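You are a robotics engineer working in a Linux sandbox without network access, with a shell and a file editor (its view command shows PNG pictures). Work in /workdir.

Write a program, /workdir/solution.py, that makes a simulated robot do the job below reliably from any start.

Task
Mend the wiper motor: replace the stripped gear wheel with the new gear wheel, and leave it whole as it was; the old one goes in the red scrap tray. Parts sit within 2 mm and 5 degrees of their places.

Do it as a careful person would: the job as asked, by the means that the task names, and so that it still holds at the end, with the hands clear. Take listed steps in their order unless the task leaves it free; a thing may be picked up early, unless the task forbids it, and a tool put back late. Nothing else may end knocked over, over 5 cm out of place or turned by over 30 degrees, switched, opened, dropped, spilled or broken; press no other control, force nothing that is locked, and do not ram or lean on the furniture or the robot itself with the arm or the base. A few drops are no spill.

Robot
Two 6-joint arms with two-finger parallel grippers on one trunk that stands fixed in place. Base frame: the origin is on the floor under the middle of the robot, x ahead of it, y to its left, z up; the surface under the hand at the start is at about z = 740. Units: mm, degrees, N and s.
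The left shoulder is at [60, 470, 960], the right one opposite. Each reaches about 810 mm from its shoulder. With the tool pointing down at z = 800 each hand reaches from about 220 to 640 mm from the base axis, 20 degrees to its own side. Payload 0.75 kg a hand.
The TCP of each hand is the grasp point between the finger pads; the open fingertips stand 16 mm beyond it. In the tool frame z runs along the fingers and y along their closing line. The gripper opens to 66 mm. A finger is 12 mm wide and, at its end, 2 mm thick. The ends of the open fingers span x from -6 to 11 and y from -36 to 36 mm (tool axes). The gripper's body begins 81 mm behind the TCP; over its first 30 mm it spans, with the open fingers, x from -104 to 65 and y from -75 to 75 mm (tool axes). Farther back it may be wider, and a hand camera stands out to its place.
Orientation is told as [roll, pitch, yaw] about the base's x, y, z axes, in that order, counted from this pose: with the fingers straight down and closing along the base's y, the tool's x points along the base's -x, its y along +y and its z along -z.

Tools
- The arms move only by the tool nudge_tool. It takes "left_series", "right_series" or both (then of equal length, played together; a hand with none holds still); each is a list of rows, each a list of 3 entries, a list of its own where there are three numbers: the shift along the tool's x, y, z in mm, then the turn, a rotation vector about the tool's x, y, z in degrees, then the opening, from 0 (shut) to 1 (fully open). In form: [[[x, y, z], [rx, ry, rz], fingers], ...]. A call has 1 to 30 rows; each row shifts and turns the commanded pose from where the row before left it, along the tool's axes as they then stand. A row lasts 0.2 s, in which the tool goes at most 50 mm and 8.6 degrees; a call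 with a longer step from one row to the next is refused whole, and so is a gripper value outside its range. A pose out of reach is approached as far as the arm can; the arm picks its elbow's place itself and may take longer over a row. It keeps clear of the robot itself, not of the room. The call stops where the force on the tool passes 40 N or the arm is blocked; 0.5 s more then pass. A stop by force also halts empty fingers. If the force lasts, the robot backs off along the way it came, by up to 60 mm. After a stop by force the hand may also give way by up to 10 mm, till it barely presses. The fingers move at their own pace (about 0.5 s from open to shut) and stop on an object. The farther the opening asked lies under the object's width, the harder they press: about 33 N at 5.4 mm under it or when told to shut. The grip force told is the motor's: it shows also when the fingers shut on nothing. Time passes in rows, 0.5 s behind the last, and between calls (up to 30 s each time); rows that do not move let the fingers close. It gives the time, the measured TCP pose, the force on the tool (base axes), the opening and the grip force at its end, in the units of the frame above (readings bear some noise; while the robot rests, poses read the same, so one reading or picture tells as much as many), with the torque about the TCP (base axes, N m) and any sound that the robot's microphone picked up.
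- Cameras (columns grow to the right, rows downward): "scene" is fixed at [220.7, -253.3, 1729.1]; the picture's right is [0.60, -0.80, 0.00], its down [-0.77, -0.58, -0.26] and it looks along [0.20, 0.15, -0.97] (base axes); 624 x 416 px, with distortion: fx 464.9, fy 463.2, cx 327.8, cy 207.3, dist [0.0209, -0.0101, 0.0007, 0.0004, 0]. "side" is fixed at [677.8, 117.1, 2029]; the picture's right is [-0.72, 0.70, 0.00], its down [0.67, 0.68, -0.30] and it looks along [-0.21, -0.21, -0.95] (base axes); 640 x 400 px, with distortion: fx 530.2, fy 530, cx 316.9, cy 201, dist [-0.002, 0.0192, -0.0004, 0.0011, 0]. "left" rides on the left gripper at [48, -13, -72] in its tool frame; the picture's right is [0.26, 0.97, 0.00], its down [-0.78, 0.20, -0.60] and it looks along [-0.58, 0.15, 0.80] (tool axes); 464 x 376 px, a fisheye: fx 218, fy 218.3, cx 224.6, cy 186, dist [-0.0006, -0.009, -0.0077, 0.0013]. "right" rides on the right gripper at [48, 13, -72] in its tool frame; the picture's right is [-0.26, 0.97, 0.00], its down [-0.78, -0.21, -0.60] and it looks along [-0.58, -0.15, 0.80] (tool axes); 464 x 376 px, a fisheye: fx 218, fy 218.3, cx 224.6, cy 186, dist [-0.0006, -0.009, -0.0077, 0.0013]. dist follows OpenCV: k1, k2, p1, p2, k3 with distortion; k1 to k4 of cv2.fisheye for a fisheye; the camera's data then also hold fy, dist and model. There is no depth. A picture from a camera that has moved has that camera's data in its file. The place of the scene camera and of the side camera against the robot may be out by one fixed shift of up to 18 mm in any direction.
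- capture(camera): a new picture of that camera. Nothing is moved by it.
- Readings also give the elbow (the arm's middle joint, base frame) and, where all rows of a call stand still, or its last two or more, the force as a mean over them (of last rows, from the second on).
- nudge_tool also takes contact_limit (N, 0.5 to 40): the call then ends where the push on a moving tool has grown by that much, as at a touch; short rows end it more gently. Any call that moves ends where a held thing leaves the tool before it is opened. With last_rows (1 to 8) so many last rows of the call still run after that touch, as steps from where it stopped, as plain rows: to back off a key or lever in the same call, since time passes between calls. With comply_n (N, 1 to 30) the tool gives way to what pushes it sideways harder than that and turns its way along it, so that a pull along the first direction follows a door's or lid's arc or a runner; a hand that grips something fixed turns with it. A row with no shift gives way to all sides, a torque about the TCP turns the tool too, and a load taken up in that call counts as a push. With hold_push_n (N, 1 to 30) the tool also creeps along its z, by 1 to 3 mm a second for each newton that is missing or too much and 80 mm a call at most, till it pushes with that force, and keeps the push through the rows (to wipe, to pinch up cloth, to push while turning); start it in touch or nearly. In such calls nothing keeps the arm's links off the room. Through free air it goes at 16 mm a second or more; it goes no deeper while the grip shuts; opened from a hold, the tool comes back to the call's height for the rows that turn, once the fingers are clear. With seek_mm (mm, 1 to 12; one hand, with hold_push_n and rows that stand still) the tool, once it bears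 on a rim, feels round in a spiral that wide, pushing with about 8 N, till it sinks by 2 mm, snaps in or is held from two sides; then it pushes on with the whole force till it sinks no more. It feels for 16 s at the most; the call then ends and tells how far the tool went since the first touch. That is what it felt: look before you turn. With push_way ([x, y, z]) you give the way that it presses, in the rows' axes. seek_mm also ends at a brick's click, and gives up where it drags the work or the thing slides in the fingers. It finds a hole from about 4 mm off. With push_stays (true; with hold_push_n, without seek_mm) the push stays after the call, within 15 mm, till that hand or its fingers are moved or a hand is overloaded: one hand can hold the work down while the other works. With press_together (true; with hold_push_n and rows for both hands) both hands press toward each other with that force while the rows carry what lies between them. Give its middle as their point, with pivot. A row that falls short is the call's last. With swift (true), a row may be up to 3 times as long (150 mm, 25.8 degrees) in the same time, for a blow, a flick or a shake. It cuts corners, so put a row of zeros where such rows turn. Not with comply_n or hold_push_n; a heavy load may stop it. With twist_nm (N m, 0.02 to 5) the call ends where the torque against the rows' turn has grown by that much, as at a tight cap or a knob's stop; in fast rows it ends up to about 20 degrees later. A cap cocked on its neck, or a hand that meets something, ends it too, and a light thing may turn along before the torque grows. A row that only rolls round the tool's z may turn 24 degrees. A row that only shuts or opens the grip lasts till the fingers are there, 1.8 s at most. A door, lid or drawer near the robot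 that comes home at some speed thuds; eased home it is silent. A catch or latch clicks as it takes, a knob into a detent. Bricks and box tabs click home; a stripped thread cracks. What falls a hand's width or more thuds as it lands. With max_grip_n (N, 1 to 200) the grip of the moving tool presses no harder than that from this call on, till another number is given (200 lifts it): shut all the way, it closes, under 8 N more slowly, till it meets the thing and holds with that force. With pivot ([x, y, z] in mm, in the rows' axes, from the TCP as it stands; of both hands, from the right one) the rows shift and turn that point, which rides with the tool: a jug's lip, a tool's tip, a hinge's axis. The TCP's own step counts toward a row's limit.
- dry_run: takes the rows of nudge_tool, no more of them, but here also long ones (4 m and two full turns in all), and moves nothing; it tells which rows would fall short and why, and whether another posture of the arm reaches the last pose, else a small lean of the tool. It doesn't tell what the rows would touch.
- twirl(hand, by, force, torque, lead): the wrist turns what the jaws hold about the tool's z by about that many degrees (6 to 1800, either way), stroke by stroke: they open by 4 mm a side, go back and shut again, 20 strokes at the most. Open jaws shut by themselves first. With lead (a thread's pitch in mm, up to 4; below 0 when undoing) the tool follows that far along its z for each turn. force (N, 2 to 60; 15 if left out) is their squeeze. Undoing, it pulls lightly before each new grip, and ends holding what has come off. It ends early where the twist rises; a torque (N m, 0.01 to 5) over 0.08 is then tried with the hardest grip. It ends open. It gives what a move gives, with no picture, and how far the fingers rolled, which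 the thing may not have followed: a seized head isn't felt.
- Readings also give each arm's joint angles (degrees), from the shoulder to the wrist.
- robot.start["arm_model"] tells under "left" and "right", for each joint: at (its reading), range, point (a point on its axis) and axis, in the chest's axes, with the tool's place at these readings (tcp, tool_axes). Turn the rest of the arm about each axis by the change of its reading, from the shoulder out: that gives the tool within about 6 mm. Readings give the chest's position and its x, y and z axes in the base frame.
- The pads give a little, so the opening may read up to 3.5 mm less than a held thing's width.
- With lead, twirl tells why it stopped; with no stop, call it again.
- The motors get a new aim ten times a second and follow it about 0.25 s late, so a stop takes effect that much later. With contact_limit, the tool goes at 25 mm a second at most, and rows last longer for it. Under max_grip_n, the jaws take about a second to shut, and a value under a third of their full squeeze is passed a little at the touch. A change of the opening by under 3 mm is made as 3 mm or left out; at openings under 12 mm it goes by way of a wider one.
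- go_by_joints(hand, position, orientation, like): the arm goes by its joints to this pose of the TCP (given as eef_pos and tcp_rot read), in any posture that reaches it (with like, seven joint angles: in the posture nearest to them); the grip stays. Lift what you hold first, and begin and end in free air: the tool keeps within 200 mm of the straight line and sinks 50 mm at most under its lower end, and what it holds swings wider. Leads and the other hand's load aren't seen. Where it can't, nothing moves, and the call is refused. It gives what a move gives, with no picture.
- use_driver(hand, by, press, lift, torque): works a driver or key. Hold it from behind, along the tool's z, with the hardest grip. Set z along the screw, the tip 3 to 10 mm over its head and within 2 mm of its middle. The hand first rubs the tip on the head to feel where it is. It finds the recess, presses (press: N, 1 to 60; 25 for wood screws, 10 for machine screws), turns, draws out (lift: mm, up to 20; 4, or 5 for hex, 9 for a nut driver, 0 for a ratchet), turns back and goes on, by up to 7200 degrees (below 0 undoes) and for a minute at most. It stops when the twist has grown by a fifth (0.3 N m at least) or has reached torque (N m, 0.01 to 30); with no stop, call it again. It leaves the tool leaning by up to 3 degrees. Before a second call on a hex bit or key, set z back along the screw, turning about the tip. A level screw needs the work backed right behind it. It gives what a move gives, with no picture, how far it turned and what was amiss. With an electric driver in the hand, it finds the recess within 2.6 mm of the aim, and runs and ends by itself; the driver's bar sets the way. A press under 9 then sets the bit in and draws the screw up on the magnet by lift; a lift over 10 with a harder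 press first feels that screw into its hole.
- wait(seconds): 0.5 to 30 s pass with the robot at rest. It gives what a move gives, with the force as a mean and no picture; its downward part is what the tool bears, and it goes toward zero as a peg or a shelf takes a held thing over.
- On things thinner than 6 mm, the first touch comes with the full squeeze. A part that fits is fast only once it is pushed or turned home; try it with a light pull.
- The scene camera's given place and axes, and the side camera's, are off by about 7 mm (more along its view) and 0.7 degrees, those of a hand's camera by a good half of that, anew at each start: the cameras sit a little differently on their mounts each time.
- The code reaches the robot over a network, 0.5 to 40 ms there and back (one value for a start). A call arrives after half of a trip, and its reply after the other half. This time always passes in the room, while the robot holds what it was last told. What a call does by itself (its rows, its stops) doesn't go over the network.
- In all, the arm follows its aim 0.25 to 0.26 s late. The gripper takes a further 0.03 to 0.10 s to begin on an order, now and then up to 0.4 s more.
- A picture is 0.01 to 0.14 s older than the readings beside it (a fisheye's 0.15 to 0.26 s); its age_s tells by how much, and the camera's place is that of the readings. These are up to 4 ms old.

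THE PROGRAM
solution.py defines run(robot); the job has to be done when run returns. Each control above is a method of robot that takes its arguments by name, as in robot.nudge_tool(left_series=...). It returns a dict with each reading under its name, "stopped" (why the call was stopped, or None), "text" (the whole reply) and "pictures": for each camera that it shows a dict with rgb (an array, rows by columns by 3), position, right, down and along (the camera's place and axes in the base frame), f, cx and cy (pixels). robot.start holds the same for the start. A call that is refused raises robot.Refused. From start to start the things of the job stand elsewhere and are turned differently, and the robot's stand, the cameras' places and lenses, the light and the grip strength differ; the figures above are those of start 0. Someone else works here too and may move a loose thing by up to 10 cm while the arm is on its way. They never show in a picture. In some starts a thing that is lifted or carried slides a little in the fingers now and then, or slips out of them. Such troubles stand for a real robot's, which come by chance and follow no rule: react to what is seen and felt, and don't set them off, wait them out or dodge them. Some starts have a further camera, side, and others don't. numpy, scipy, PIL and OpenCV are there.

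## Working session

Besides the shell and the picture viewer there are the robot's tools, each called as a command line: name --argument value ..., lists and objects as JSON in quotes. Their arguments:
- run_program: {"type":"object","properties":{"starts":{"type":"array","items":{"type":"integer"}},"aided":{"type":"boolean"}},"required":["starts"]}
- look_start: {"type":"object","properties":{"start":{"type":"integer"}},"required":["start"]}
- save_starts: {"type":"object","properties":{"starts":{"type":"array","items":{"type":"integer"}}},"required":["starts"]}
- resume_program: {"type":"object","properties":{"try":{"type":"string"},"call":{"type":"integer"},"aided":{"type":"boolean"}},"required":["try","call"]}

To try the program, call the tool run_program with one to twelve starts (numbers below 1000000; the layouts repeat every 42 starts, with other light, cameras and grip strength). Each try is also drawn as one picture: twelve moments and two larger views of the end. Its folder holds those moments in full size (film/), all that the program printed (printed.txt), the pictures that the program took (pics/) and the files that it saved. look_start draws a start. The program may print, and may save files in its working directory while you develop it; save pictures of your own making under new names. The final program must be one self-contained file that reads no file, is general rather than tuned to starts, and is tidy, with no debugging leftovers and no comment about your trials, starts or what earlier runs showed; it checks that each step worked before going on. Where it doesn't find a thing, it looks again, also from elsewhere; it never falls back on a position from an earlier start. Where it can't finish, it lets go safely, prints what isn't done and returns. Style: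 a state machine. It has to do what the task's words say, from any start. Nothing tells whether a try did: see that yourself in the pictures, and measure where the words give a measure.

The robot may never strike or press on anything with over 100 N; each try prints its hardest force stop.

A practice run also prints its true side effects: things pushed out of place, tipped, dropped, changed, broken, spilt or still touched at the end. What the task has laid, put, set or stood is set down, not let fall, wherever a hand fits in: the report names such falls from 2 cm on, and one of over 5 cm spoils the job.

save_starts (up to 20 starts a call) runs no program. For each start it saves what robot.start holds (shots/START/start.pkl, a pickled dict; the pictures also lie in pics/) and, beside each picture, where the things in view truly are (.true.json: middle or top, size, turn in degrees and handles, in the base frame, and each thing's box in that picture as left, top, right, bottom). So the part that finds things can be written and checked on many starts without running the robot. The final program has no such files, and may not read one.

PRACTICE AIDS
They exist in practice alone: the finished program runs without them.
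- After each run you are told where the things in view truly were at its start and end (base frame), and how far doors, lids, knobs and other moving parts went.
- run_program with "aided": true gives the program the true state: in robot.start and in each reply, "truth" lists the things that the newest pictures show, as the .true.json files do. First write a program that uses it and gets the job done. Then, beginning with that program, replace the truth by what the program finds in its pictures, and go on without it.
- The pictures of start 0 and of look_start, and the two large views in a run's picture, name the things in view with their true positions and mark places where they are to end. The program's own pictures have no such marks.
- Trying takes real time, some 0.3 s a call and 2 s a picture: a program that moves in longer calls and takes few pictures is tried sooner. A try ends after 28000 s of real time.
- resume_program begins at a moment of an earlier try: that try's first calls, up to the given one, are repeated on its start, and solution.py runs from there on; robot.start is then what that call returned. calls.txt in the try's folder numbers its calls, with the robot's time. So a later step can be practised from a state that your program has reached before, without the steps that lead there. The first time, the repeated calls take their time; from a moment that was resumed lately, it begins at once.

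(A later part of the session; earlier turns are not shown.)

```bash
cd /workdir && cat src/10_geometry.py src/20_arm.py src/30_picture.py
```

```text
"""Mend the wiper motor: swap the stripped gear wheel for the new one and close the case again.

All places are told in the board's frame: its origin lies under the gear case, x runs across the board away
from the robot, y along it, and z is the height over the floor.  Each picture of the right hand's camera is
fitted to the board and the motor, which tells where the fingertips truly are.  Units: mm, degrees, N.
"""
from collections import namedtuple
from itertools import product

import cv2
import numpy as np
from scipy.spatial.transform import Rotation

UP = np.array([0.0, 0.0, 1.0])


# ---------------------------------------------------------------------------------------------- geometry

def turn(rotvec):
    return Rotation.from_rotvec(rotvec, degrees=True).as_matrix()


def rotvec(matrix):
    return Rotation.from_matrix(matrix).as_rotvec(degrees=True)


def frame(axes=np.eye(3), origin=(0, 0, 0)):
    pose = np.eye(4)
    pose[:3, :3], pose[:3, 3] = axes, origin
    return pose


def inverse(pose):
    return frame(pose[:3, :3].T, -pose[:3, :3].T @ pose[:3, 3])


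def carry(pose, points):
    return np.asarray(points, float) @ pose[:3, :3].T + pose[:3, 3]


def offset(pose, step):
    """The pose shifted by step[:3] and turned about its own origin by step[3:], both in the parent's axes."""
    step = np.asarray(step, float)
    axes = turn(step[3:]) @ pose[:3, :3] if len(step) > 3 else pose[:3, :3]
    return frame(axes, pose[:3, 3] + step[:3])


def difference(start, end):
    """The step with which offset() leads from start to end."""
    return np.r_[end[:3, 3] - start[:3, 3], rotvec(end[:3, :3] @ start[:3, :3].T)]


def length(vector):
    return float(np.linalg.norm(vector))


def unit(vectors):
    return vectors / (np.linalg.norm(vectors, axis=-1, keepdims=True) + 1e-12)


def angle(a, b):
    return float(np.degrees(np.arccos(np.clip(unit(a) @ unit(b), -1, 1))))


def swing(a, b):
    """The shortest turn that takes direction a to direction b."""
    axis = np.cross(a, b)
    return turn(unit(axis if length(axis) > 1e-9 else np.cross(a, [0.6, 0.8, 0.0])) * angle(a, b))


def square(axes):
    u, _, vt = np.linalg.svd(np.asarray(axes, float))
    return u @ vt


# --------------------------------------------------------------------------------------------------- arm

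TOOL_DOWN = np.diag([-1.0, 1.0, -1.0])
TIP = frame(origin=(3.8, 0.0, 16.5))          # the middle between the fingertips, in the tool's frame
FULL_GAP = 66.0


def leaning(place, yaw, lean):
    """The tips at a place, pointing down and by lean degrees towards yaw."""
    return frame(turn(UP * yaw) @ turn([0, -lean, 0]) @ TOOL_DOWN, place)


class Arm:
    """Moves the fingertips of one arm, in the frame of its own readings.

    Friction holds each joint until its command leads it by some angle, most of all the shoulder when it lifts,
    and the commands drift.  Both are learnt from the readings and made up for, so that the tips keep their line.
    """

    JOINTS = [0, 1, 3, 4, 5, 6]
    FINE = np.array([0.02, 0.03, 0.05, 0.1, 0.06, 0.2])         # travel too small to ask of a joint
    FRICTION = np.array([0.13, 0.3, 0.2, 0.1, 0.2, 0.15])       # the lead that sets a joint going
    STIFFNESS = np.array([4.0, 3.6, 5.2, 2.3, 2.3, 2.3])        # N m a degree

    def __init__(self, robot, side):
        self.robot, self.side = robot, side
        model = robot.start["arm_model"][side]
        chest = frame(square(np.transpose(robot.start["chest axes"])), robot.start["chest position"])
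        self.zero = np.array(model["at"])[self.JOINTS]
        self.limits = np.array(model["range"])[self.JOINTS]
        self.pivots = carry(chest, np.array(model["point"])[self.JOINTS])
        self.axes = unit(np.array(model["axis"])[self.JOINTS]) @ chest[:3, :3].T
        self.home = chest @ frame(square(np.transpose(model["tool_axes"])), model["tcp"]) @ TIP
        self.shoulder = self.pivots[1]
        self.drift, self.sounds = np.zeros(6), ""
        self.heave = 3.5                        # the lifting shoulder's further lead, for each metre of reach
        self.read(robot.start)
        self.command = self.pose
        self.opening = self.gap / FULL_GAP

    def read(self, reply):
        self.reply = reply
        axes = Rotation.from_euler("xyz", reply[self.side + "_tcp_rot"], degrees=True).as_matrix() @ TOOL_DOWN
        self.joints = np.array(reply[self.side + "_joint angles"])[self.JOINTS]
        self.note(frame(axes, reply[self.side + "_eef_pos"]) @ TIP)
        self.gap = reply[self.side + "_finger_gap"]
        self.sounds += reply["text"].partition("heard:")[2]

    def note(self, pose):
        self.pose, self.joints = pose, self.solve(pose, self.joints)[0]

    def forward(self, joints):
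        """The pose of the tips at these joint angles, and its change per degree of each joint."""
        chain, axes, pivots = np.eye(4), [], []
        for axis, pivot, change in zip(self.axes, self.pivots, joints - self.zero):
            axes.append(chain[:3, :3] @ axis)
            pivots.append(carry(chain, pivot))
            spin = turn(axis * change)
            chain = chain @ frame(spin, pivot - spin @ pivot)
        pose = chain @ self.home
        return pose, np.vstack([np.radians(np.cross(axes, pose[:3, 3] - pivots)).T, np.transpose(axes)])

    def solve(self, pose, joints):
        """Joint angles for a pose, near the given ones, and whether they reach it with room to spare."""
        joints = np.array(joints, float)
        for _ in range(40):
            now, slope = self.forward(joints)
            change = np.linalg.solve(slope.T @ slope + 1e-4 * np.eye(6), slope.T @ difference(now, pose))
            joints += change / max(1.0, np.abs(change).max() / 12)
            if np.abs(change).max() < 2e-3:
                inside = np.all((joints > self.limits[:, 0] + 4) & (joints < self.limits[:, 1] - 4))
                return joints, bool(inside and joints[2] > 22)
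        return joints, False

    def reaches(self, pose):
        """Whether the arm takes the pose clear of the trunk, with its wrist well bent, and bent the usual way."""
        away = pose[:3, 3] - self.shoulder
        joints, reached = self.solve(pose, [np.degrees(np.arctan2(away[1], away[0])), 10, 80, 0, 80, 0])
        return reached and pose[0, 3] > 235 and abs(joints[3]) < 110 and joints[4] > 20 and abs(joints[5]) < 160

    def aim(self, joints, travel, push):
        """The command that takes each joint by its travel to these angles, and then pushes with a force."""
        pose, slope = self.forward(joints)
        going = np.sign(travel) * (np.abs(travel) > self.FINE)
        lead = self.drift + self.FRICTION * going + np.degrees(slope[:3]).T @ push / 1000 / self.STIFFNESS
        lead[1] -= (0.0, 0.1, 1.0)[1 - int(going[1])] * self.heave * length((pose[:3, 3] - self.shoulder)[:2]) / 1000
        return self.forward(joints + lead)[0]

    def send(self, poses):
        """Commands one row for each pose."""
        rows = []
        for pose in poses:
            step = TIP @ inverse(self.command) @ pose @ inverse(TIP)
            parts = int(max(length(step[:3, 3]) / 45, length(rotvec(step[:3, :3])) / 8)) + 1
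            whole, start = difference(self.command, pose), self.command
            for part in range(1, parts + 1):
                target = offset(start, whole * part / parts)
                step = TIP @ inverse(self.command) @ target @ inverse(TIP)
                rows.append([step[:3, 3].tolist(), rotvec(step[:3, :3]).tolist(), float(self.opening)])
                self.command = target
        for first in range(0, len(rows), 30):
            self.read(self.robot.nudge_tool(**{self.side + "_series": rows[first:first + 30]}))
            if self.reply["stopped"]:
                raise self.halt(Stopped(self.reply["stopped"]))
            if "out of reach" in self.reply["text"]:
                raise self.halt(OutOfReach(self.command[:3, 3].round()))

    def halt(self, trouble):
        """After a call that was cut short, the commanded pose is where the arm stands."""
        self.command, self.drift = self.pose, np.zeros(6)
        return trouble

    def move(self, goal, pace=25.0, push=None):
        """Goes straight to the goal, at most pace mm a row, and leaves the joints slack.

        A move that may touch something is given a push, which may be nought; if it is held up, it teaches nothing.
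        """
        start, way = self.pose, difference(self.pose, goal)
        count = int(max(length(way[:3]) / pace, length(way[3:]) / min(6.0, pace))) + 1
        path = [self.joints]
        for row in range(1, count + 1):
            joints, reached = self.solve(offset(start, way * row / count), path[-1])
            if not reached and row == count:
                raise OutOfReach(goal[:3, 3].round())
            path.append(joints)
        span = max(1, int(np.ceil(count / max(1.0, length(way[:3]) / 12))))
        travels = [path[min(count, max(row, span))] - path[max(0, row - span)] for row in range(1, count + 1)]
        none = np.zeros(3)
        aims = [self.aim(path[0], travels[0], none)] * (count > 1)
        aims += [self.aim(joints, travel, none) for joints, travel in zip(path[1:], travels)]
        if push is not None and push.any():
            aims += [self.aim(path[-1], travels[-1], push * share) for share in (0.25, 0.5, 0.75, 1.0)]
        self.send(aims + aims[-1:] * 3 + [self.aim(path[-1], np.zeros(6), none)])
        miss = length(difference(self.pose, goal)[:3])
        if push is None and miss > 14:
            self.send([self.pose])
            raise self.halt(Stopped("the arm was held up"))
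        if push is None or (not push.any() and miss < 0.35 * length(way[:3])):
            short = np.clip(path[-1] - self.joints, -0.8, 0.8) * (np.abs(travels[-1]) > self.FINE)
            if travels[-1][1] < 0:
                self.heave = np.clip(self.heave - 0.6 * short[1], 2.0, 6.0)
                short[1] *= 0.4
            self.drift = np.clip(self.drift + 0.6 * short, -2, 2)

    def fingers(self, gap):
        self.opening = min(1.0, gap / FULL_GAP)
        self.send([self.command] * 3)


class Stopped(Exception):
    """The robot ended a move by itself."""


class OutOfReach(Exception):
    """The arm cannot take a pose."""


# ---------------------------------------------------------------------------------------------- pictures

def brightness(rgb):
    return rgb.mean(-1)


def yellowness(rgb):
    return (2 * rgb[..., 1] - rgb[..., 0] - rgb[..., 2]) / (rgb.sum(-1) + 10)


def warmth(rgb):
    return (rgb[..., 1] - rgb[..., 2]) / (rgb[..., 1] + rgb[..., 2] + 10)


def blueness(rgb):
    return (rgb[..., 2] - rgb[..., 0]) / (rgb[..., 2] + rgb[..., 0] + 20)


def redness(rgb):
    return (rgb[..., 0] - rgb[..., 1]) / (rgb[..., 0] + rgb[..., 1] + 20)


def ramp(value, none, full):
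    return np.clip((value - none) / (full - none), 0, 1)


class Picture:
    """One picture of a hand camera, with its fisheye lens."""

    VIEW_RADIUS, LAST_ROW = 226, 275

    def __init__(self, data):
        self.rgb = cv2.GaussianBlur(np.asarray(data["rgb"], np.float32), (0, 0), 0.6)
        self.pose = frame(square(np.transpose([data["right"], data["down"], data["along"]])), data["position"])
        self.focal = np.array([data["f"], data["fy"]])
        self.centre = np.array([data["cx"], data["cy"]])
        self.bend = np.r_[data["dist"][3::-1], 1.0]
        self.hidden = np.ones(self.rgb.shape[:2], np.uint8)
        cv2.circle(self.hidden, tuple(self.centre.astype(int).tolist()), self.VIEW_RADIUS, 0, -1)
        self.hidden[self.LAST_ROW:] = 1

    def pixels(self, points):
        """Where points of the camera's frame show."""
        radius = np.hypot(points[..., 0], points[..., 1]) + 1e-9
        theta = np.minimum(np.arctan2(radius, points[..., 2]), 1.6)
        scale = theta * np.polyval(self.bend, theta ** 2) / radius
        return points[..., :2] * scale[..., None] * self.focal + self.centre

    def rays(self, pixels):
        flat = (np.asarray(pixels, float) - self.centre) / self.focal
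        radius = np.linalg.norm(flat, axis=-1, keepdims=True) + 1e-9
        theta = radius
        for _ in range(5):
            theta = radius / np.polyval(self.bend, theta ** 2)
        return np.concatenate([flat * np.sin(theta) / radius, np.cos(theta)], -1)

    def shape(self, pose, pieces, margin=0):
        """The mask of convex pieces, each a cloud of points in a frame with that pose."""
        mask = np.zeros(self.hidden.shape, np.uint8)
        for piece in pieces:
            points = carry(inverse(self.pose) @ pose, piece)
            points = points[unit(points)[:, 2] > 0.1]
            if len(points) > 2:
                hull = cv2.convexHull(self.pixels(points).round().astype(np.int32))
                cv2.fillConvexPoly(mask, hull, 1)
                if margin:
                    cv2.polylines(mask, [hull], True, 1, 2 * margin)
        return mask

    def hidden_by(self, things):
        mask = self.hidden.copy()
        for thing in things:
            if thing.pose is not None:
                mask |= self.shape(thing.pose, thing.pieces, 2)
        return mask

    def colours(self, pixels):
        pixels = np.atleast_2d(pixels).astype(np.float32)
        maps = pixels.reshape(-1, pixels.shape[-2], 2)
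        return cv2.remap(self.rgb, maps, None, cv2.INTER_LINEAR).reshape(pixels.shape[:-1] + (3,))

    def shows(self, pixels, hidden=None):
        hidden = self.hidden if hidden is None else hidden
        column, row = np.moveaxis(np.round(pixels).astype(int), -1, 0)
        rows, columns = hidden.shape
        inside = (column > 2) & (column < columns - 3) & (row > 2) & (row < rows - 3)
        return inside & (hidden[row.clip(0, rows - 1), column.clip(0, columns - 1)] == 0)

    def share(self, points, likeness, hidden=None):
        """The share of those points that show which have a colour; nothing where few of them show."""
        pixels = self.pixels(carry(inverse(self.pose), points))
        shown = self.shows(pixels, hidden)
        return likeness(self.colours(pixels))[shown].mean() if shown.mean() > 0.25 else np.nan

    def edges(self, pixels, normals, reach, test, grain):
        """Looks along each normal for the best edge that passes test(inner colour, outer colour).

        Where the edge has teeth, grain pixels apart, the darkest colour along it counts: that finds their roots.
        """
        steps = 0.5 * np.arange(-6 - int(2 * reach), 7 + int(2 * reach))
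        line = pixels[:, None] + normals[:, None] * steps[:, None]
        across = (normals[:, ::-1] * [-1, 1])[:, None] * np.maximum(2.5, grain)[:, None, None]
        samples = [self.colours(line + across * share) for share in (-0.4, -0.2, 0.0, 0.2, 0.4)]
        profile = np.min(samples, 0) if grain.any() else np.mean(samples, 0)
        jump = np.linalg.norm(profile[:, 4:-8] - profile[:, 8:-4], axis=2)
        steps = steps[6:-6]
        good = test(profile[:, 1:-11], profile[:, 11:-1]) & (jump > 8)
        good[:, 1:-1] &= (jump[:, 1:-1] >= jump[:, :-2]) & (jump[:, 1:-1] > jump[:, 2:])
        good[:, [0, -1]] = False
        score = good * np.sqrt(jump) * np.exp(-0.5 * (steps / reach) ** 2)
        rows, best = np.arange(len(pixels)), score.argmax(1).clip(1, len(steps) - 2)
        low, top, high = (jump[rows, best + k] for k in (-1, 0, 1))
        distance = steps[best] + 0.25 * (low - high) / np.minimum(low - 2 * top + high, -1e-6)
        return pixels + normals * distance[:, None], score[rows, best] > 0

    def plan_view(self, height, hidden, cell):
        """The picture as seen from straight above on a level plane: places, colours, and which of them show."""
        x, y = np.meshgrid(*(np.arange(-450, 451, cell) + self.pose[k, 3] for k in (0, 1)), indexing="ij")
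        places = np.stack([x, y, np.full(x.shape, height)], -1)
        pixels = self.pixels(carry(inverse(self.pose), places))
        steep = unit(places - self.pose[:3, 3])[..., 2] < -0.35
        return places, self.colours(pixels), steep & self.shows(pixels, hidden)


# A piece of outline: points, their tangents (anticlockwise round the inside, as the camera sees it),
# a test of the colours on its two sides, and the length of its teeth.
Edge = namedtuple("Edge", "points tangents test grain", defaults=[0.0])
# A rigid thing in a picture: place(parameters) is its pose in the camera's frame, outline(eye) its edges from there.
Body = namedtuple("Body", "picture place outline hidden")
Fit = namedtuple("Fit", "values found sought")


def stroke(start, end, count, test, margin=0.0):
    start, end = np.array(start, float), np.array(end, float)
    shares = margin + (1 - 2 * margin) * (np.arange(count) + 0.5) / count
    return Edge(start + (end - start) * shares[:, None], np.tile(unit(end - start), (count, 1)), test)


def rectangle(xs, ys, z, spacing, test, margin=0.0):
    corners = np.array([(xs[0], ys[0], z), (xs[1], ys[0], z), (xs[1], ys[1], z), (xs[0], ys[1], z)], float)
    return [stroke(a, b, max(1, int(length(b - a) / spacing)), test, margin / length(b - a))
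            for a, b in zip(corners, np.roll(corners, -1, 0))]


def ring(centre, radius, count, test=None, grain=0.0):
    turns = np.arange(count) * 2 * np.pi / count
    outward = np.stack([np.cos(turns), np.sin(turns), 0 * turns], 1)
    return Edge(np.array(centre, float) + radius * outward, np.cross(UP, outward), test, grain)


def only(edge, keep):
    return edge._replace(points=edge.points[keep], tangents=edge.tangents[keep])


def facing(edge, eye):
    """How squarely the wall under each point of a level outline faces the eye, from -1 to 1."""
    return (np.cross(edge.tangents, UP) * unit(eye - edge.points)).sum(1)


def far_side(edge, eye):
    return only(edge, facing(edge, eye) <= 0)


def near_side(edge, eye):
    return only(edge, facing(edge, eye) > 0)


def silhouette(bottom, top, eye):
    """The outline of a drum between two rings, as seen from any side."""
    edges = []
    for edge, side in ((bottom, -1), (top, 1)):
        above = np.sign(eye[2] - edge.points[0, 2])
        edge = only(edge, facing(edge, eye) * above * side <= 0)
        edges.append(edge._replace(tangents=edge.tangents * above))
    return edges


def fit(bodies, prior, reaches):
    """Finds the parameters at which the bodies' outlines lie on their pictures' edges.

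    prior holds how far each parameter may be from zero; the edges are sought anew within each of the reaches.
    """
    prior = np.asarray(prior, float)
    values = np.zeros(len(prior))
    for reach in reaches:
        matches, sought = [], []
        for body in bodies:
            picture, pose = body.picture, body.place(values)
            parts = [(np.zeros((0, 3)), np.zeros((0, 2)), np.zeros((0, 2)))]
            sought.append(0)
            for edge in body.outline(inverse(pose)[:3, 3]):
                pixels = picture.pixels(carry(pose, edge.points))
                keep = picture.shows(pixels, body.hidden)
                if not keep.any():
                    continue
                edge, pixels = only(edge, keep), pixels[keep]
                along = (picture.pixels(carry(pose, edge.points + 0.1 * edge.tangents)) - pixels) / 0.1
                normals = unit(along)[:, ::-1] * [-1, 1]
                grain = edge.grain * np.linalg.norm(along, axis=1)
                found, good = picture.edges(pixels, normals, reach, edge.test, grain)
                good &= picture.shows(found, body.hidden)
                parts.append((edge.points[good], found[good], normals[good]))
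                sought[-1] += len(pixels)
            matches.append([np.concatenate(column) for column in zip(*parts)])

        def misses(trial):
            return [((body.picture.pixels(carry(body.place(trial), points)) - found) * normals).sum(1)
                    for body, (points, found, normals) in zip(bodies, matches)]

        scale = max(0.4, reach / 5)
        for _ in range(4):
            miss = np.concatenate(misses(values))
            slope = np.stack([np.concatenate(misses(values + step)) - miss
                              for step in 0.01 * np.eye(len(values))], 1) / 0.01
            weight = 1 / (1 + (miss / scale) ** 2) / (2 * scale) ** 2
            normal = slope.T @ (slope * weight[:, None]) + np.diag(prior ** -2)
            values = values - np.linalg.solve(normal, slope.T @ (weight * miss) + values / prior ** 2)
    return Fit(values, np.array([(np.abs(miss) < 1.0).sum() for miss in misses(values)]), np.array(sought))
```

```bash
cd /workdir && cat src/40_things.py
```

```text
# ------------------------------------------------------------------------------- the board and the motor

TABLE_TOP, BOARD_TOP = 740.0, 752.0
BOARD_X, BOARD_Y = (-125.0, 175.0), (-294.0, 256.0)
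RESTS = [(-50.4, -204.2, 779.0), (125.2, 111.3, 779.0)]
CASE = frame(turn([0.6, 0.2, 0.0]), (0.0, 0.0, 782.3))     # the motor's frame: the middle of the case's floor
RIM = 18.3

# What stands on the board for good, as upright walls with round ends: start, end, radius, top.
FIXTURES = [((0, 0), (0, 0), 49, 784), ((42, -70), (42, -112), 29, 807), ((42, -50), (42, 22), 9, 792),
            ((25, -89), (59, -89), 25, 783)]
FIXTURES += [(point[:2], point[:2], 4, 801) for point in ring((0, 0, 0), 33, 16).points]
FIXTURES += [(rest[:2], rest[:2], 14, rest[2]) for rest in RESTS]


def yellow_inside(inner, outer):
    return ((warmth(inner) - warmth(outer) > 0.05) & (yellowness(inner) > 0.075) & (redness(outer) < 0.2)
            & (brightness(inner) > 70) & (brightness(outer) > 50))


def grey_inside(inner, outer):
    return (warmth(outer) - warmth(inner) > 0.06) & (warmth(inner) < 0.16)


def white_inside(inner, outer):
    return (inner[..., 2] > 1.15 * outer[..., 2]) & (warmth(inner) < 0.15) & (brightness(inner) > 70)


def pale_inside(inner, outer):
    return (inner[..., 2] > 1.1 * outer[..., 2]) & (warmth(inner) < 0.15) & (brightness(inner) > 45)


def colourless_inside(inner, outer):
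    return ((warmth(outer) - warmth(inner) > 0.035) | (redness(outer) > 0.2) | (brightness(outer) < 0.5 * brightness(inner))
            ) & (warmth(inner) < 0.15) & (brightness(inner) > 55)


def black_inside(inner, outer):
    return (brightness(inner) < 0.65 * brightness(outer)) & (brightness(inner) < 100)


def darker_inside(inner, outer):
    return brightness(inner) < 0.88 * brightness(outer)


def blue_inside(inner, outer):
    return (blueness(inner) - blueness(outer) > 0.15) & (blueness(inner) > 0.08)


def blue_outside(inner, outer):
    return blue_inside(outer, inner)


def brass_inside(inner, outer):
    return (warmth(inner) > 0.17) & (redness(inner) > 0.03)


def brown_inside(inner, outer):
    return (redness(inner) > 0.07) & (redness(inner) < 0.3) & (warmth(inner) > 0.12)


def red_inside(inner, outer):
    return (redness(inner) > 0.28) & (redness(outer) < 0.2)


def yellow(rgb):
    return ramp(yellowness(rgb), 0.055, 0.085) * ramp(warmth(rgb), 0.12, 0.18)


def black(rgb):
    return ramp(brightness(rgb), 115, 90) * ramp(warmth(rgb), 0.14, 0.08) * ramp(np.abs(blueness(rgb)), 0.25, 0.15)


def board_outline(eye):
    edges = [far_side(side, eye) for side in rectangle(BOARD_X, BOARD_Y, BOARD_TOP, 8, yellow_inside)]
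    for rest in RESTS:
        edges += [far_side(ring(rest, 13.4, 20, grey_inside), eye), near_side(ring(rest, 5.5, 12, darker_inside), eye)]
    return edges + rectangle((7.3, 15.4), (-107.2, -70.7), 782.3, 4, white_inside, 1)[:3]


def motor_outline(eye):
    """The label, the tops of two legs, and the rim of the gear case."""
    edges = rectangle((35.9, 48.5), (-109.6, -62.8), 23.7, 3, white_inside, 1)
    for leg in ((-32.2, 27.05, 0.4), (-32.2, -27.0, 0.4)):
        edges += [ring(leg, 6.65, 12, grey_inside), ring(leg, 2.8, 12, darker_inside)]
    return edges + [ring((0, 0, RIM), 35.8, 50, grey_inside)]


def ground(x, y):
    """The height of the board or the table at these places."""
    inside = (x > BOARD_X[0]) & (x < BOARD_X[1]) & (y > BOARD_Y[0]) & (y < BOARD_Y[1])
    return np.where(inside, BOARD_TOP, TABLE_TOP)


def clearance(points, walls):
    """How far the nearest of the points stays from the walls."""
    least = np.inf
    for start, end, radius, top in walls:
        run, apart = np.subtract(end, start), points[:, :2] - start
        share = np.clip(apart @ run / (run @ run + 1e-9), 0, 1)
        aside = np.linalg.norm(apart - share[:, None] * run, axis=1) - radius
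        least = min(least, np.maximum(aside, points[:, 2] - top).min())
    return least


def cloud(corners):
    """Corners and points between them, close enough together to follow the lens's bending."""
    corners = np.array(corners, float)
    shares = np.linspace(0, 0.5, 3)[:, None]
    return (corners[:, None, None] + (corners[None, :, None] - corners[:, None, None]) * shares).reshape(-1, 3)


def box(xs, ys, zs):
    return cloud([(x, y, z) for x in xs for y in ys for z in zs])


BOARD_PIECES = [np.vstack([ring((x, y, z), 14, 12).points for z in (BOARD_TOP, top)]) for x, y, top in RESTS]
BOARD_PIECES.append(box((7, 77), (-108, -70), (BOARD_TOP, 783)))
MOTOR_PIECES = [box((16, 68), (-136, -50), (-25, 16)), box((32, 52), (-130, -50), (0, 24)),
                box((33, 51), (-50, 28), (-10, 9)), box((-39, -25), (-34, 34), (-30, 1))]
CASE_PIECES = [np.vstack([ring((0, 0, z), 36, 24).points for z in (-6, RIM)])]


# ------------------------------------------------------------------------------------------ loose things

class Thing:
    """Something loose.  Its frame has its origin at its foot, and z along its axis.

    likeness(rgb) is near 1 on its colour.  That shows at its spots, and from afar within patch mm of its middle,
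    which lies level mm up its axis.
    """

    turns, lifts = [np.eye(3)], ()
    play = (1.0, 1.0, 1.0)

    def __init__(self, name):
        self.name, self.pose, self.under, self.seated = name, None, None, False
        self.distance = 30 + 1.3 * self.patch          # from how far above the tips get a good view of it

    def middle(self, pose=None):
        return carry(self.pose if pose is None else pose, (0, 0, self.level))

    def points(self, pose=None):
        return carry(self.pose if pose is None else pose, np.vstack(self.pieces))

    def rough_outline(self, eye):
        """The edges to find it by from any side; outline(eye) has those to place it by."""
        return self.outline(eye)

    def laid(self, axes, spot):
        """Its pose with these axes, its middle over the spot and its lowest point as high as the spot."""
        pose = frame(axes, spot - axes[:, 2] * self.level)
        return offset(pose, UP * (spot[2] - self.points(pose)[:, 2].min()))

    def rested(self, pose, eye, within=4.0):
        """The pose slid along the line of sight till it bears on the ground, if that is so near."""
        x, y, z = self.points(pose).T
        gap, sight = (z - ground(x, y)).min(), self.middle(pose) - eye
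        return offset(pose, -sight * gap / sight[2]) if abs(gap) < within else pose

    def seen_at(self, pose, eye):
        """Takes a fitted pose; one that is about upright on the ground is taken to be quite so."""
        self.pose, axes = pose, pose[:3, :3]
        if angle(axes[:, 2], UP) < 4:
            self.pose = self.rested(frame(swing(axes[:, 2], UP) @ axes, self.middle() - UP * self.level), eye)

    def postures(self, eye, place):
        """The ways it may lie on the ground or on the motor, where its middle shows at this place."""
        poses = [self.rested(frame(axes, place - axes[:, 2] * self.level), eye, np.inf) for axes in self.turns]
        return poses + [offset(poses[0], (eye - place) * lift / (eye - place)[2]) for lift in self.lifts]


class Tray(Thing):
    level, patch, floor = 15.0, 50.0, 4.0
    play = (1.0, 1.0, 8.0)
    pieces = [box((-55, 55), (-60, 60), (0, 30))]
    spots = ring((0, 0, 20), 44, 24).points
    turns = [turn([0, 0, yaw]) for yaw in range(0, 180, 20)]

    def likeness(self, rgb):
        return ramp(redness(rgb), 0.2, 0.3) * ramp(warmth(rgb), 0.3, 0.2)

    def outline(self, eye):
        return ([far_side(side, eye) for side in rectangle((-55, 55), (-60, 60), 30, 5, red_inside, 8)]
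                + [near_side(side, eye) for side in rectangle((-53, 53), (-58, 58), 1, 5, red_inside, 8)])

    def walls(self):
        corners = carry(self.pose, [(-53, -58, 30), (53, -58, 30), (53, 58, 30), (-53, 58, 30)])
        return [(a[:2], b[:2], 2, max(a[2], b[2])) for a, b in zip(corners, np.roll(corners, 1, 0))]


# Where a part is gripped: its width there, the grip's middle, and the poses it may have in the tips' frame,
# each with a measure of how little it is liked.
Handle = namedtuple("Handle", "width middle holds")


class Part(Thing):
    """A round part of the motor, made of tiers (radius, bottom, top); the last one is its hub.

    Its foot begins to engage entry mm over the floor of the case, and is home at seat mm.
    """

    lifts, snaps, inverted = (25, 50), False, False

    def __init__(self, name):
        super().__init__(name)
        self.pieces = [np.vstack([ring((0, 0, z), radius, 24).points for z in ends]) for radius, *ends in self.tiers]
        self.radius = max(tier[0] for tier in self.tiers)

    def walls(self):
        return [(self.middle()[:2], self.middle()[:2], self.radius, self.points()[:, 2].max())]

    def handle(self):
        radius, bottom, top = self.tiers[-1]
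        middle = UP * (bottom + 0.36 * (top - bottom))
        holds = [(inverse(leaning(middle, 0, lean)), 1.2 * abs(lean - 15)) for lean in (5, 15, 25, 35)]
        return Handle(2 * radius, middle, holds)


class Gear(Part):
    """A wheel looks much alike from both sides: only the fingers tell when it lies inverted, with its shaft up."""

    tiers = [(5.0, 0.0, 27.0), (30.0, 27.0, 39.0), (8.8, 39.0, 54.0)]
    level, patch, entry, seat, shaft = 33.0, 26.0, 0.4, -26.6, 10.0
    spots = ring((0, 0, 33), 16, 24).points
    turns = [np.eye(3)] + [turn([0, 0, yaw]) @ turn([0, 45, 0]) for yaw in range(0, 360, 30)]
    over = frame(turn([180, 0, 0]), UP * 2 * level)

    def outline(self, eye):
        face = ring((0, 0, 39), 28.8, 58, self.test, 3.0)
        return [face if eye[2] > self.level else face._replace(points=carry(self.over, face.points),
                                                               tangents=face.tangents * [1, -1, 1])]

    def rough_outline(self, eye):
        return silhouette(*(ring((0, 0, z), 29.3, 56, self.rough_test) for z in (27, 39)), eye)

    def postures(self, eye, place):
        return [pose @ self.over if self.inverted else pose for pose in super().postures(eye, place)]

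    def invert(self):
        self.pose, self.inverted = self.pose @ self.over, not self.inverted

    def handle(self):
        if not self.inverted:
            return super().handle()
        middle = carry(self.over, UP * 12)
        holds = [(inverse(self.over @ leaning(middle, 0, lean) @ frame(origin=UP * 6)), dislike)
                 for lean, dislike in self.shaft_leans.items()]
        return Handle(self.shaft, UP * 12, holds)


class NewGear(Gear):
    test, rough_test = staticmethod(pale_inside), staticmethod(colourless_inside)
    shaft_leans = {-65: 0, -70: 5, -60: 5, -15: 90, 0: 95, 15: 100, 30: 115}

    def likeness(self, rgb):
        return ramp(warmth(rgb), 0.13, 0.09) * ramp(brightness(rgb), 45, 65) * ramp(redness(rgb), 0.15, 0.1)


class OldGear(Gear):
    test = rough_test = staticmethod(brown_inside)
    shaft_leans = {5: 12, 15: 0, 25: 12, 35: 24}

    def likeness(self, rgb):
        return ramp(redness(rgb), 0.07, 0.11) * ramp(redness(rgb), 0.35, 0.27) * ramp(warmth(rgb), 0.13, 0.18)


class Disc(Part):
    tiers = [(24.0, 0.0, 1.7), (13.0, 1.7, 13.0)]
    level, patch, entry, seat = 9.0, 13.0, 28.4, 12.4
    spots = ring((0, 0, 12), 11.5, 24).points

    def likeness(self, rgb):
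        return ramp(blueness(rgb), 0.08, 0.2)

    def outline(self, eye):
        return (silhouette(ring((0, 0, 1.8), 13.3, 40, blue_inside), ring((0, 0, 13.25), 12.95, 40, blue_inside), eye)
                + silhouette(*(ring((0, 0, z), 24, 48, brass_inside) for z in (0.9, 1.5)), eye)
                + [near_side(ring((0, 0, 13), 10, 30, blue_outside), eye)])


class Cover(Part):
    tiers = [(31.0, 0.0, 6.0), (36.0, 6.0, 9.0), (18.6, 9.0, 21.0)]
    level, patch, entry, seat, snaps = 9.0, 33.0, RIM, RIM - 6.0, True
    spots = ring((0, 0, 9), 28, 24).points

    def likeness(self, rgb):
        return black(rgb)

    def outline(self, eye):
        return silhouette(ring((0, 0, 6), 35.6, 80, black_inside), ring((0, 0, 8.9), 35.8, 80, black_inside), eye)
```

```bash
cd /workdir && cat src/50_hand.py; cat dev/tail.py; cat dev/tv.sh dev/tr.sh dev/ed.py dev/show.py
```

```text
# -------------------------------------------------------------------------------------------------- hand

SAFE_HEIGHT = 826.0          # nothing on the board stands as high
OPENING = 18.0               # how much wider than a part the fingers open
FINGER = [cloud([(4.9, 0, 0), (-4.9, 0, 0), (4.9, 2.1, 0), (-4.9, 2.1, 0), (12, 3, -32), (12, 13, -32),
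                 (-28, 6.5, -62), (-28, 25, -62)]),
          cloud([(12, 8, -32), (15, 15, -42), (15, 35, -42), (15, 35, -55), (15, 15, -55), (-28, 6.5, -62),
                 (-28, 55, -62)])]
GRIPPER = np.vstack([box((-114, 67), (-81, 81), (-92,)), box((30, 66), (0, 28), (-81,))])      # with room to spare
LOOKOUTS = [(-110, -130, 950), (-130, 40, 950), (-110, -290, 950), (40, -230, 950), (10, -40, 950), (120, -150, 920)]


def finger_pieces(gap):
    return [(piece + [0, gap / 2, 0]) * [1, side, 1] for piece in FINGER for side in (-1, 1)]


def finger_outline(gap):
    strokes = [((4.85, 0.1, 0), (-4.85, 0.1, 0), 5, 0.15), ((-4.85, 0.1, 0), (-27.6, 6.5, -61.5), 14, 0.03),
               ((11.9, 13, -31.5), (4.85, 2.1, 0), 12, 0.05)]
    return [stroke(*((np.array(ends) + [0, gap / 2, 0]) * [1, side, 1])[::side], count, black_inside, margin)
            for *ends, count, margin in strokes for side in (-1, 1)]


class Hand:
    """The right hand with its camera: knows where its tips, the motor and the loose things are on the board."""

    def __init__(self, robot, things):
        self.robot, self.things = robot, things
        self.arm = Arm(robot, "right")
        self.base = np.eye(4)                   # the frame of the readings
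        self.error = np.zeros(6)                # from where the tips are read to where they are
        self.mount = self.camera = None         # the camera in the tips' frame: as it is told, and as it truly is
        self.motor = CASE
        self.load = self.hold = None            # the part in the fingers, and its pose in the tips' frame
        self.handle = None                      # where that part is gripped
        self.picture, self.sightings = None, []
        self.oriented = False                   # whether the motor showed in the newest picture

    @property
    def tip(self):
        return offset(self.base @ self.arm.pose, self.error)

    def reading(self, tip):
        return inverse(self.base) @ frame(turn(-self.error[3:]) @ tip[:3, :3], tip[:3, 3] - self.error[:3])

    # -- seeing

    def calibrate(self):
        """Finds the camera's true place on the hand from the open fingers, where they show against the light."""
        picture = Picture(self.robot.capture(camera="right")["pictures"]["right"])
        self.mount = inverse(self.arm.pose) @ picture.pose
        fingers = Body(picture, lambda step: inverse(offset(self.mount, step)),
                       lambda eye: finger_outline(self.arm.gap), None)
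        result = fit([fingers], [3, 3, 3, 0.2, 0.2, 0.2], (20, 14, 8, 4, 2, 2))
        if result.found[0] > 0.7 * result.sought[0]:
            self.camera = offset(self.mount, result.values)
        return self.camera is not None

    def capture(self):
        picture = self.picture = Picture(self.robot.capture(camera="right")["pictures"]["right"])
        self.arm.note(picture.pose @ inverse(self.mount))
        picture.pose = self.tip @ self.camera
        picture.hidden |= picture.shape(self.tip, finger_pieces(self.arm.gap), 2)
        if self.load:
            self.load.pose = self.tip @ self.hold

    def landmarks(self, tip, shift, tilt, reaches):
        """Fits the board and the motor near this pose of the tips; gives their poses, or None for one not found."""
        picture = self.picture
        picture.pose = tip @ self.camera
        hidden = picture.hidden_by(self.things)

        def board(values):
            return inverse(offset(tip, values[:6]) @ self.camera)

        bodies = [Body(picture, board, board_outline, hidden),
                  Body(picture, lambda values: board(values) @ offset(self.motor, values[6:]), motor_outline, hidden)]
        result = fit(bodies, [shift] * 3 + [tilt] * 3 + [0.3, 0.3, 0.1, 0.25, 0.25, 0.25], reaches)
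        if result.found.sum() < 0.5 * max(50, result.sought.sum()):
            return None, None
        return offset(tip, result.values[:6]), offset(self.motor, result.values[6:]) if result.found[1] > 30 else None

    def settle_on(self, tip):
        """Takes this as the tips' pose, and lays the frame of the readings so that it suits all such sightings."""
        self.sightings.append([complex(*self.arm.pose[:2, 3]), complex(*tip[:2, 3])])
        read, seen = np.transpose(self.sightings)
        spin = np.vdot(read - read.mean(), seen - seen.mean()) + 500 * complex(*self.base[:2, 0])
        shift = seen.mean() - read.mean() * spin / abs(spin)
        self.base = frame(turn(UP * np.angle(spin, deg=True)), (shift.real, shift.imag, 0))
        self.error = difference(self.base @ self.arm.pose, tip)

    def look(self):
        """Takes a picture and corrects the poses of the tips, the motor and the load."""
        self.capture()
        for shift, tilt, reaches in ((2.5, 1.0, (10, 6, 3, 2)), (8, 2.5, (30, 20, 12, 6, 3, 2))):
            tip, motor = self.landmarks(self.tip, shift, tilt, reaches)
            self.oriented = motor is not None
            if self.oriented:
                self.motor = motor
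            if tip is not None:
                self.settle_on(tip)
                break
        self.picture.pose = self.tip @ self.camera
        if self.load:
            self.load.pose = self.tip @ self.hold
            if not self.load.seated:
                self.watch_load()

    def find_board(self):
        """Looks for the yellow board with the black motor on it, turned any way, in a new picture."""
        self.capture()
        cell = 6
        layers = []
        for height, likeness in ((BOARD_TOP, yellow), (BOARD_TOP + 45, black)):
            places, rgb, shown = self.picture.plan_view(height, None, cell)
            layers.append(((likeness(rgb) - 0.2) * shown).astype(np.float32))
        grid = np.stack(np.meshgrid(*[np.arange(-60, 61) * cell] * 2, [0], indexing="ij"), -1)[:, :, 0]
        guesses = []
        for yaw in range(0, 360, 4):
            x, y, _ = np.moveaxis(grid @ turn(UP * yaw), -1, 0)
            motor = (np.hypot(x, y) < 34) | ((np.abs(x - 42) < 27) & (np.abs(y + 91) < 40))
            score = sum(cv2.filter2D(layer, -1, shape.astype(np.float32), borderType=cv2.BORDER_CONSTANT)
                        for layer, shape in zip(layers, ((ground(x, y) == BOARD_TOP) & ~motor, 3 * motor)))
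            best = np.unravel_index(score.argmax(), score.shape)
            guesses.append((score[best], inverse(frame(turn(UP * yaw), places[best] * [1, 1, 0]))))
        board = max(guesses, key=lambda guess: guess[0])[1]
        tip, motor = self.landmarks(board @ self.tip, 25, 5, (35, 25, 16, 10, 6, 3, 2))
        if motor is not None:
            self.base, self.sightings = board @ self.base, []
            self.settle_on(tip)
        self.picture.pose = self.tip @ self.camera
        return motor is not None

    def screened(self, picture, thing, pose):
        """The mask of what hides a thing at this pose: the fingers, nearer things, and the wall of the case."""
        eye = picture.pose[:3, 3]
        hidden = picture.hidden_by([other for other in self.things if other is not thing and other.pose is not None
                                    and length(other.middle() - eye) < length(thing.middle(pose) - eye)])
        x, y, z = carry(inverse(self.motor), thing.middle(pose))
        if np.hypot(x, y) < 8 and z < RIM - 2:
            hidden |= 1 - picture.shape(self.motor, [ring((0, 0, RIM), 30.5, 36).points])
        return hidden

    def match(self, thing, pose, spread, reaches, pivot=None, views=None, rough=False):
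        """Fits a thing near a pose, in the newest picture or in all views; gives its pose and the share found.

        spread tells how far it may shift along the pivot's axes and turn about them.
        """
        pivot = frame(origin=thing.middle(pose)) if pivot is None else pivot

        def moved(values):
            return pivot @ frame(turn(values[3:]), values[:3]) @ inverse(pivot) @ pose

        bodies = [Body(picture, lambda values, camera=picture.pose: inverse(camera) @ moved(values),
                       thing.rough_outline if rough else thing.outline, self.screened(picture, thing, pose))
                  for picture in views or [self.picture]]
        result = fit(bodies, spread, reaches)
        pose, last = moved(result.values), bodies[-1]
        coloured = last.picture.share(carry(pose, thing.spots), thing.likeness, last.hidden) > 0.5
        return pose, coloured * result.found.sum() / np.maximum(30, result.sought).sum()

    def pinched(self, hold):
        """The nearest hold that flat fingers allow: with the part's axis in the plane between them."""
        axes = swing(hold[:3, 2], hold[:3, 2] * [1, 0, 1]) @ hold[:3, :3]
        return frame(axes, carry(hold, self.handle.middle) * [1, 0, 1] - axes @ self.handle.middle)

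    def watch_load(self):
        """Checks how the part sits in the fingers, since it may slide and turn between them."""
        pose = self.tip @ self.pinched(self.hold)
        for spread, reaches in (((1, 0.3, 1, 0.5, 2, 0.1), (4, 2, 2)), ((4, 0.3, 4, 0.5, 10, 0.1), (20, 12, 7, 4, 2, 2))):
            seen, share = self.match(self.load, pose, spread, reaches, self.tip)
            hold = inverse(self.tip) @ seen
            x, y, z = carry(hold, self.handle.middle)
            if share > 0.55 and abs(x) < 8 and abs(y) < 1.5 and abs(z) < 12:
                self.hold = hold
                break
        self.load.pose = self.tip @ self.hold

    def follow(self, thing):
        """Corrects the pose of a thing that has kept its place; tells whether it has."""
        pose, share = self.match(thing, thing.pose, (3, 3, 2) + thing.play, (12, 7, 4, 2, 2))
        if share > 0.55:
            thing.seen_at(pose, self.picture.pose[:3, 3])
        return share > 0.55

    def glimpses(self, thing):
        """Places in the newest picture with the thing's colour and size, the best first."""
        picture, cell = self.picture, 3
        hidden = (picture.hidden_by([other for other in self.things if other is not thing and other is not thing.under])
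                  | picture.shape(np.eye(4), BOARD_PIECES, 2) | picture.shape(self.motor, MOTOR_PIECES, 2))
        places, rgb, shown = picture.plan_view(BOARD_TOP + thing.level, hidden, cell)
        layers = np.dstack([thing.likeness(rgb) * shown, shown]).astype(np.float32)

        def within(radius):
            kernel = cv2.getStructuringElement(cv2.MORPH_ELLIPSE, (2 * int(radius / cell) + 1,) * 2)
            return cv2.filter2D(layers, -1, kernel.astype(np.float32)), kernel.sum()

        (inner, area), (outer, _) = within(thing.patch), within(1.8 * thing.patch)
        outer -= inner
        score = inner[..., 0] / np.maximum(inner[..., 1], 0.5 * area) - outer[..., 0] / (outer[..., 1] + 1)
        score[(np.abs(places[..., 0] - 10) > 250) | (np.abs(places[..., 1] + 60) > 400)] = 0
        found = []
        while score.max() > 0.25 and len(found) < 3:
            found.append(places[np.unravel_index(score.argmax(), score.shape)])
            score[np.linalg.norm(places - found[-1], axis=-1) < 2 * thing.patch] = 0
        return found

    def visit(self, place):
        """Looks down from a place; tells whether the hand could get there."""
        try:
            self.travel(self.natural(np.array(place, float), 0))
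        except OutOfReach:
            return False
        return True

    def recognise(self, thing):
        """Finds the thing in the newest picture, however it lies, and makes sure of it from a step aside."""
        first = self.picture
        matches = [self.match(thing, pose, (6, 6, 3, 3, 3, 8), (20, 12, 7, 4, 2), rough=True)
                   for place in self.glimpses(thing) for pose in thing.postures(first.pose[:3, 3], place)]
        poses = [pose for pose, share in sorted(matches, key=lambda match: -match[1])[:8] if share > 0.35]
        if not poses:
            return False
        place = thing.middle(poses[0]) + UP * thing.distance
        aside = self.tip[:3, 1] * np.copysign(35, (place - self.tip[:3, 3]) @ self.tip[:3, 1])
        if not (self.visit(place + aside) or self.visit(place - aside)):
            return False
        matches = [self.match(thing, pose, [4] * 6, (12, 7, 4, 2, 2), views=[first, self.picture], rough=rough)
                   for pose in poses for rough in (False, True)]
        pose, share = max(matches, key=lambda match: match[1])
        if share > 0.5:
            thing.seen_at(pose, self.picture.pose[:3, 3])
        return share > 0.5

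    def inspect(self, thing, place):
        """Looks for the thing from close above a place."""
        return (any(self.visit(place + [ahead, 0, thing.distance]) for ahead in (0, 30))
                and ((thing.pose is not None and self.follow(thing)) or self.recognise(thing)))

    def find(self, thing):
        """Looks for the thing where it was, then where else the picture hints at it, then from the lookouts."""
        if thing.pose is not None and self.inspect(thing, thing.middle()):
            return True
        thing.pose = None
        return any(self.inspect(thing, place) for lookout in [None] + LOOKOUTS
                   if lookout is None or self.visit(lookout) for place in self.glimpses(thing))

    # -- moving

    def bearing(self, place):
        away = place - carry(self.base, self.arm.shoulder)
        return np.degrees(np.arctan2(away[1], away[0]))

    def natural(self, place, lean=15):
        """The tips at a place, leaning away from the shoulder by lean degrees, or as near to that as the arm can."""
        for more in sorted(range(-30, 45, 5), key=abs):
            tip = leaning(place, self.bearing(place), lean + more)
            if self.arm.reaches(self.reading(self.raised(tip))):
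                return tip
        raise OutOfReach(place.round())

    def walls(self, but):
        return FIXTURES + [wall for thing in self.things if thing is not but and thing.pose is not None
                           for wall in thing.walls()]

    def stance(self, part, poses, holds, keep_spin=False, room=-np.inf):
        """The handiest pose of the tips that has the part at one of the poses, with any spin and one of the holds."""
        hand = np.vstack(finger_pieces(self.handle.width + OPENING) + [GRIPPER])
        walls, options = self.walls(part), []
        for pose, (hold, dislike), spin in product(poses, holds, range(0, 360, 10)):
            tip = pose @ frame(turn(UP * spin)) @ inverse(hold)
            points = carry(tip, hand)
            if np.all(points[:, 2] > ground(points[:, 0], points[:, 1])) and (free := clearance(points, walls)) > room:
                awkward = length(difference(leaning(tip[:3, 3], self.bearing(tip[:3, 3]), 15), tip)[3:])
                options.append((awkward + dislike + 10 * max(0, 8 - free) + 60 * (keep_spin and spin > 0), tip))
        for _, tip in sorted(options, key=lambda option: option[0]):
            if self.arm.reaches(self.reading(tip)) and self.arm.reaches(self.reading(self.raised(tip))):
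                return tip
        raise OutOfReach(poses[0][:3, 3].round())

    def raised(self, tip):
        """The pose straight above, at which the tips and their load pass over everything."""
        lowest = self.load.points(tip @ self.hold)[:, 2].min() if self.load else tip[2, 3]
        return offset(tip, UP * max(0.0, SAFE_HEIGHT - lowest))

    def go(self, tip, pace=25.0, push=None):
        self.arm.move(self.reading(tip), pace, None if push is None else self.base[:3, :3].T @ UP * -push)
        if self.load and not self.grips(self.handle.width):
            raise Stopped(f"the {self.load.name} has left the fingers")

    def grips(self, width):
        return abs(self.arm.gap - width + 1) < 3

    def rise(self):
        goal = self.raised(self.tip)
        if goal[2, 3] > self.tip[2, 3] + 3:
            self.go(goal, 12)

    def travel(self, goal):
        """Goes to the goal, or to a safe height over it, and looks."""
        start, goal = self.raised(self.tip), self.raised(goal)
        way = difference(start, goal)
        if length(way[:2]) + length(way[3:]) > 8:
            self.rise()
        if length(way[3:]) > 100:
            self.go(self.raised(self.natural((start[:3, 3] + goal[:3, 3]) / 2)))
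        self.go(goal)
        self.look()

    def load_in(self, place):
        """The load's foot in the frame of a place."""
        return carry(inverse(place), self.load.pose[:3, 3])

    def bring(self, place, height, pace=4.0, push=None):
        """Brings the load's foot to a height over a place and its axis in line, and looks."""
        axes = self.load.pose[:3, :3]
        pose = frame(swing(axes[:, 2], place[:3, 2]) @ axes, carry(place, UP * height))
        self.go(pose @ inverse(self.hold), pace, push)
        self.look()




# ---- dev logging
import pickle, traceback, zlib
np.set_printoptions(suppress=True, linewidth=250, precision=1)
LOG, TR = [], []
def _say(*a): TR.append(' '.join(str(x) for x in a))
_NAMES = {'stripped gear wheel': 'stripped gear wheel', 'new gear wheel': 'new gear wheel', 'contact disc': 'contact disc', 'cover': 'gear case cover', 'scrap tray': 'red scrap tray'}
class _Spy:
    def __init__(s, r): s.r = r; s.start = r.start; s.Refused = r.Refused; s.last = None; s.n = 0; s.t = 0
    def __getattr__(s, k):
        def f(**kw):
            s.n += 1
            rep = getattr(s.r, k)(**kw)
            if k == 'capture': s.last = rep
            s.t = rep.get('time', s.t)
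            x = [l for l in rep.get('text', '').split('\n') if not l.startswith(('left_', 'right_', 'chest', 'time', 'right joints allow', 'left joints allow')) and k != 'capture']
            if x: _say('   REPLY', s.n, ' | '.join(x)[:260])
            return rep
        return f
def _wrap(cls, name, after):
    old = getattr(cls, name)
    def f(s, *a, **k):
        r = old(s, *a, **k); after(s, r, *a, **k); return r
    setattr(cls, name, f)
_STATE = ['']; _LM = [None]; _MS = []
_fit = fit
def fit(bodies, prior, reaches):
    r = _fit(bodies, prior, reaches)
    if len(prior) == 12: _LM[0] = '%.2f/%d' % (r.found.sum() / max(50, r.sought.sum()), r.found[1])
    return r
def _match(s, r, thing, *a, **k): _MS.append((thing.name[:3], round(float(r[1]), 2)))
def _look(s, r):
    rep = s.robot.last; p = dict(rep['pictures']['right']); p['rgb'] = cv2.imencode('.png', np.asarray(p['rgb'], np.uint8))[1]
    LOG.append(dict(tag=_STATE[0], pic=p, tip=s.tip, cam=s.camera, read=s.arm.pose, q=s.arm.joints, gap=s.arm.gap, truth=rep.get('truth'), motor=s.motor, load=s.load and s.load.name, hold=s.hold, handle=s.handle and tuple(s.handle), poses={t.name: t.pose for t in s.things}, call=s.robot.n, base=s.base))
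    x = ''
    if s.load:
        x = f"{s.load.name[:3]} foot {s.load_in(s.motor)} ax {np.degrees((inverse(s.motor) @ s.load.pose)[:2, 2])} hold {carry(s.hold, s.handle.middle)} {np.degrees(s.hold[:2, 2])}"
    tr = ' '.join(f"{t['name'][:1]}{[int(v) for v in t['centre']]}/{t['tilt']}" for t in rep.get('truth') or [] if t['name'] in ('wiper motor', _NAMES.get(_JOB[0].part and _JOB[0].part.name)))
    _say(len(LOG) - 1, f'c{s.robot.n}', _STATE[0], 'tip', s.tip[:3, 3], 'err', s.error, 'lm', _LM[0], 'mot', difference(CASE, s.motor), 'F', np.array(s.arm.reply['right_contact_force']), 'g', s.arm.gap, x, _MS[-3:], tr); _MS.clear()
def _seen(s, r, thing): _say('     ', thing.name, r, sorted(m[1] for m in _MS)[::-1][:4], None if thing.pose is None else (thing.middle(), np.degrees(thing.pose[:2, 2]))); _MS.clear()
def _move(s, r, goal, pace=25, push=None): _say('        miss', difference(goal, s.pose), 'p', pace, 'push', None if push is None else -push[2], 'drift', s.drift.round(2).tolist(), 'heave %.1f' % s.heave)
_wrap(Hand, 'match', _match); _wrap(Hand, 'look', _look); _wrap(Hand, 'find_board', _look)
def _home(s, r, part):
    seat = s.seat_of(part); pose, share = s.hand.match(part, seat, (2, 2, 2, 2, 2, 0.1), (8, 4, 2, 2)); _say('   HOME', part.name, r, round(share, 2), part.middle(pose) - part.middle(seat), round(angle(pose[:3, 2], seat[:3, 2]), 1), s.hand.arm.sounds[-30:].replace('\n', ' '))
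_wrap(Job, 'sits_home', _home)
_wrap(Hand, 'follow', _seen); _wrap(Hand, 'recognise', _seen); _wrap(Arm, 'move', _move)
_JOB = [None]; _SEQ = []
def _state(name):
    old = getattr(Job, name)
    def f(s):
        _STATE[0] = name; _say('==', name, s.part and s.part.name, 't', s.robot.t)
        if name not in ('plan', 'grasp', 'draw_out', 'pick_up', 'push_home', 'let_go', 'check', 'line_up', 'make_room', 'find_motor', 'find_things'): _SEQ.append(f"{name[:4]}:{s.part.name[:3] if s.part else ''}")
        return old(s)
    setattr(Job, name, f)
for _n in 'make_room find_motor find_things plan approach grasp draw_out pick_up park scrap line_up insert push_home let_go check recover withdraw give_up lower'.split():
    if hasattr(Job, _n): _state(_n)
def run(robot):
    try:
        _JOB[0] = Job(_Spy(robot)); _JOB[0].run()
    except Exception:
        print(traceback.format_exc()[-900:])
    finally:
        print(' '.join(_SEQ), 'looks', len(LOG))
        pickle.dump(LOG, open('log.pkl', 'wb')); open('trace.txt', 'w').write('\n'.join(TR) + '\n')
#!/bin/sh
# compact trace: tv.sh run from to
W=400 /workdir/dev/tr.sh $1 $2 $3 all | grep -v '^== \(plan\|grasp\)' | sed 's/ p [0-9.]* push None.*//; s/ drift.*//; s/ w\[.*\]\/[0-9]*//; s/ err \[[^]]*\]//; s/ mot \[[^]]*\]//; s/ c[0-9]* / /; s/array//g; s/\(push -\?[0-9]*\)\.[0-9]*/\1/' | awk '/^ miss/{m=$0;next}{print $0 m; m=""}' | cut -c1-${W:-230}
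#!/bin/sh
# tr.sh run from to [all]
f=$(ls -d /workdir/runs/$1*)/trace.txt
if [ -n "$4" ]; then cat $f; else grep -v '^        miss' $f; fi | sed 's/  */ /g; s/\[ /[/g; s/ \]/]/g; s/\. / /g; s/\.\]/]/g' | awk -v a=$2 -v b=$3 '/^[0-9]+ c/{n=$1} n>=a && n<=b' | cut -c1-${W:-330}
def sub(path, old, new):
    s=open(path).read(); assert s.count(old)==1,(path,old,s.count(old)); open(path,'w').write(s.replace(old,new))
def between(path,a,b,new):
    s=open(path).read(); i=s.index(a); j=s.index(b,i) if b else len(s); open(path,'w').write(s[:i]+new+s[j:])
G,A,P,T,H,J=['/workdir/src/'+n for n in '10_geometry.py 20_arm.py 30_picture.py 40_things.py 50_hand.py 60_job.py'.split()]
# show.py run attr idxs cols [crop] [scale]
exec(open('/workdir/dev/rl.py').read())
run,attr=sys.argv[1:3]; ims=[]
crop=eval(sys.argv[5]) if len(sys.argv)>5 else (60,0,400,280); sc=float(sys.argv[6]) if len(sys.argv)>6 else 1.3
for x in sys.argv[3].split(','):
    r,i=x.split(':') if ':' in x else (None,x)
    J,H,e=restore(run+(r or ''),int(i)); t=getattr(J,attr)
    ims.append(overlay(H,[] if t.pose is None else [(t.pose,t.outline(eye_in(H,t.pose)),(0,0,255))],crop=crop,sc=sc,text=x))
grid(ims,int(sys.argv[4]))
```

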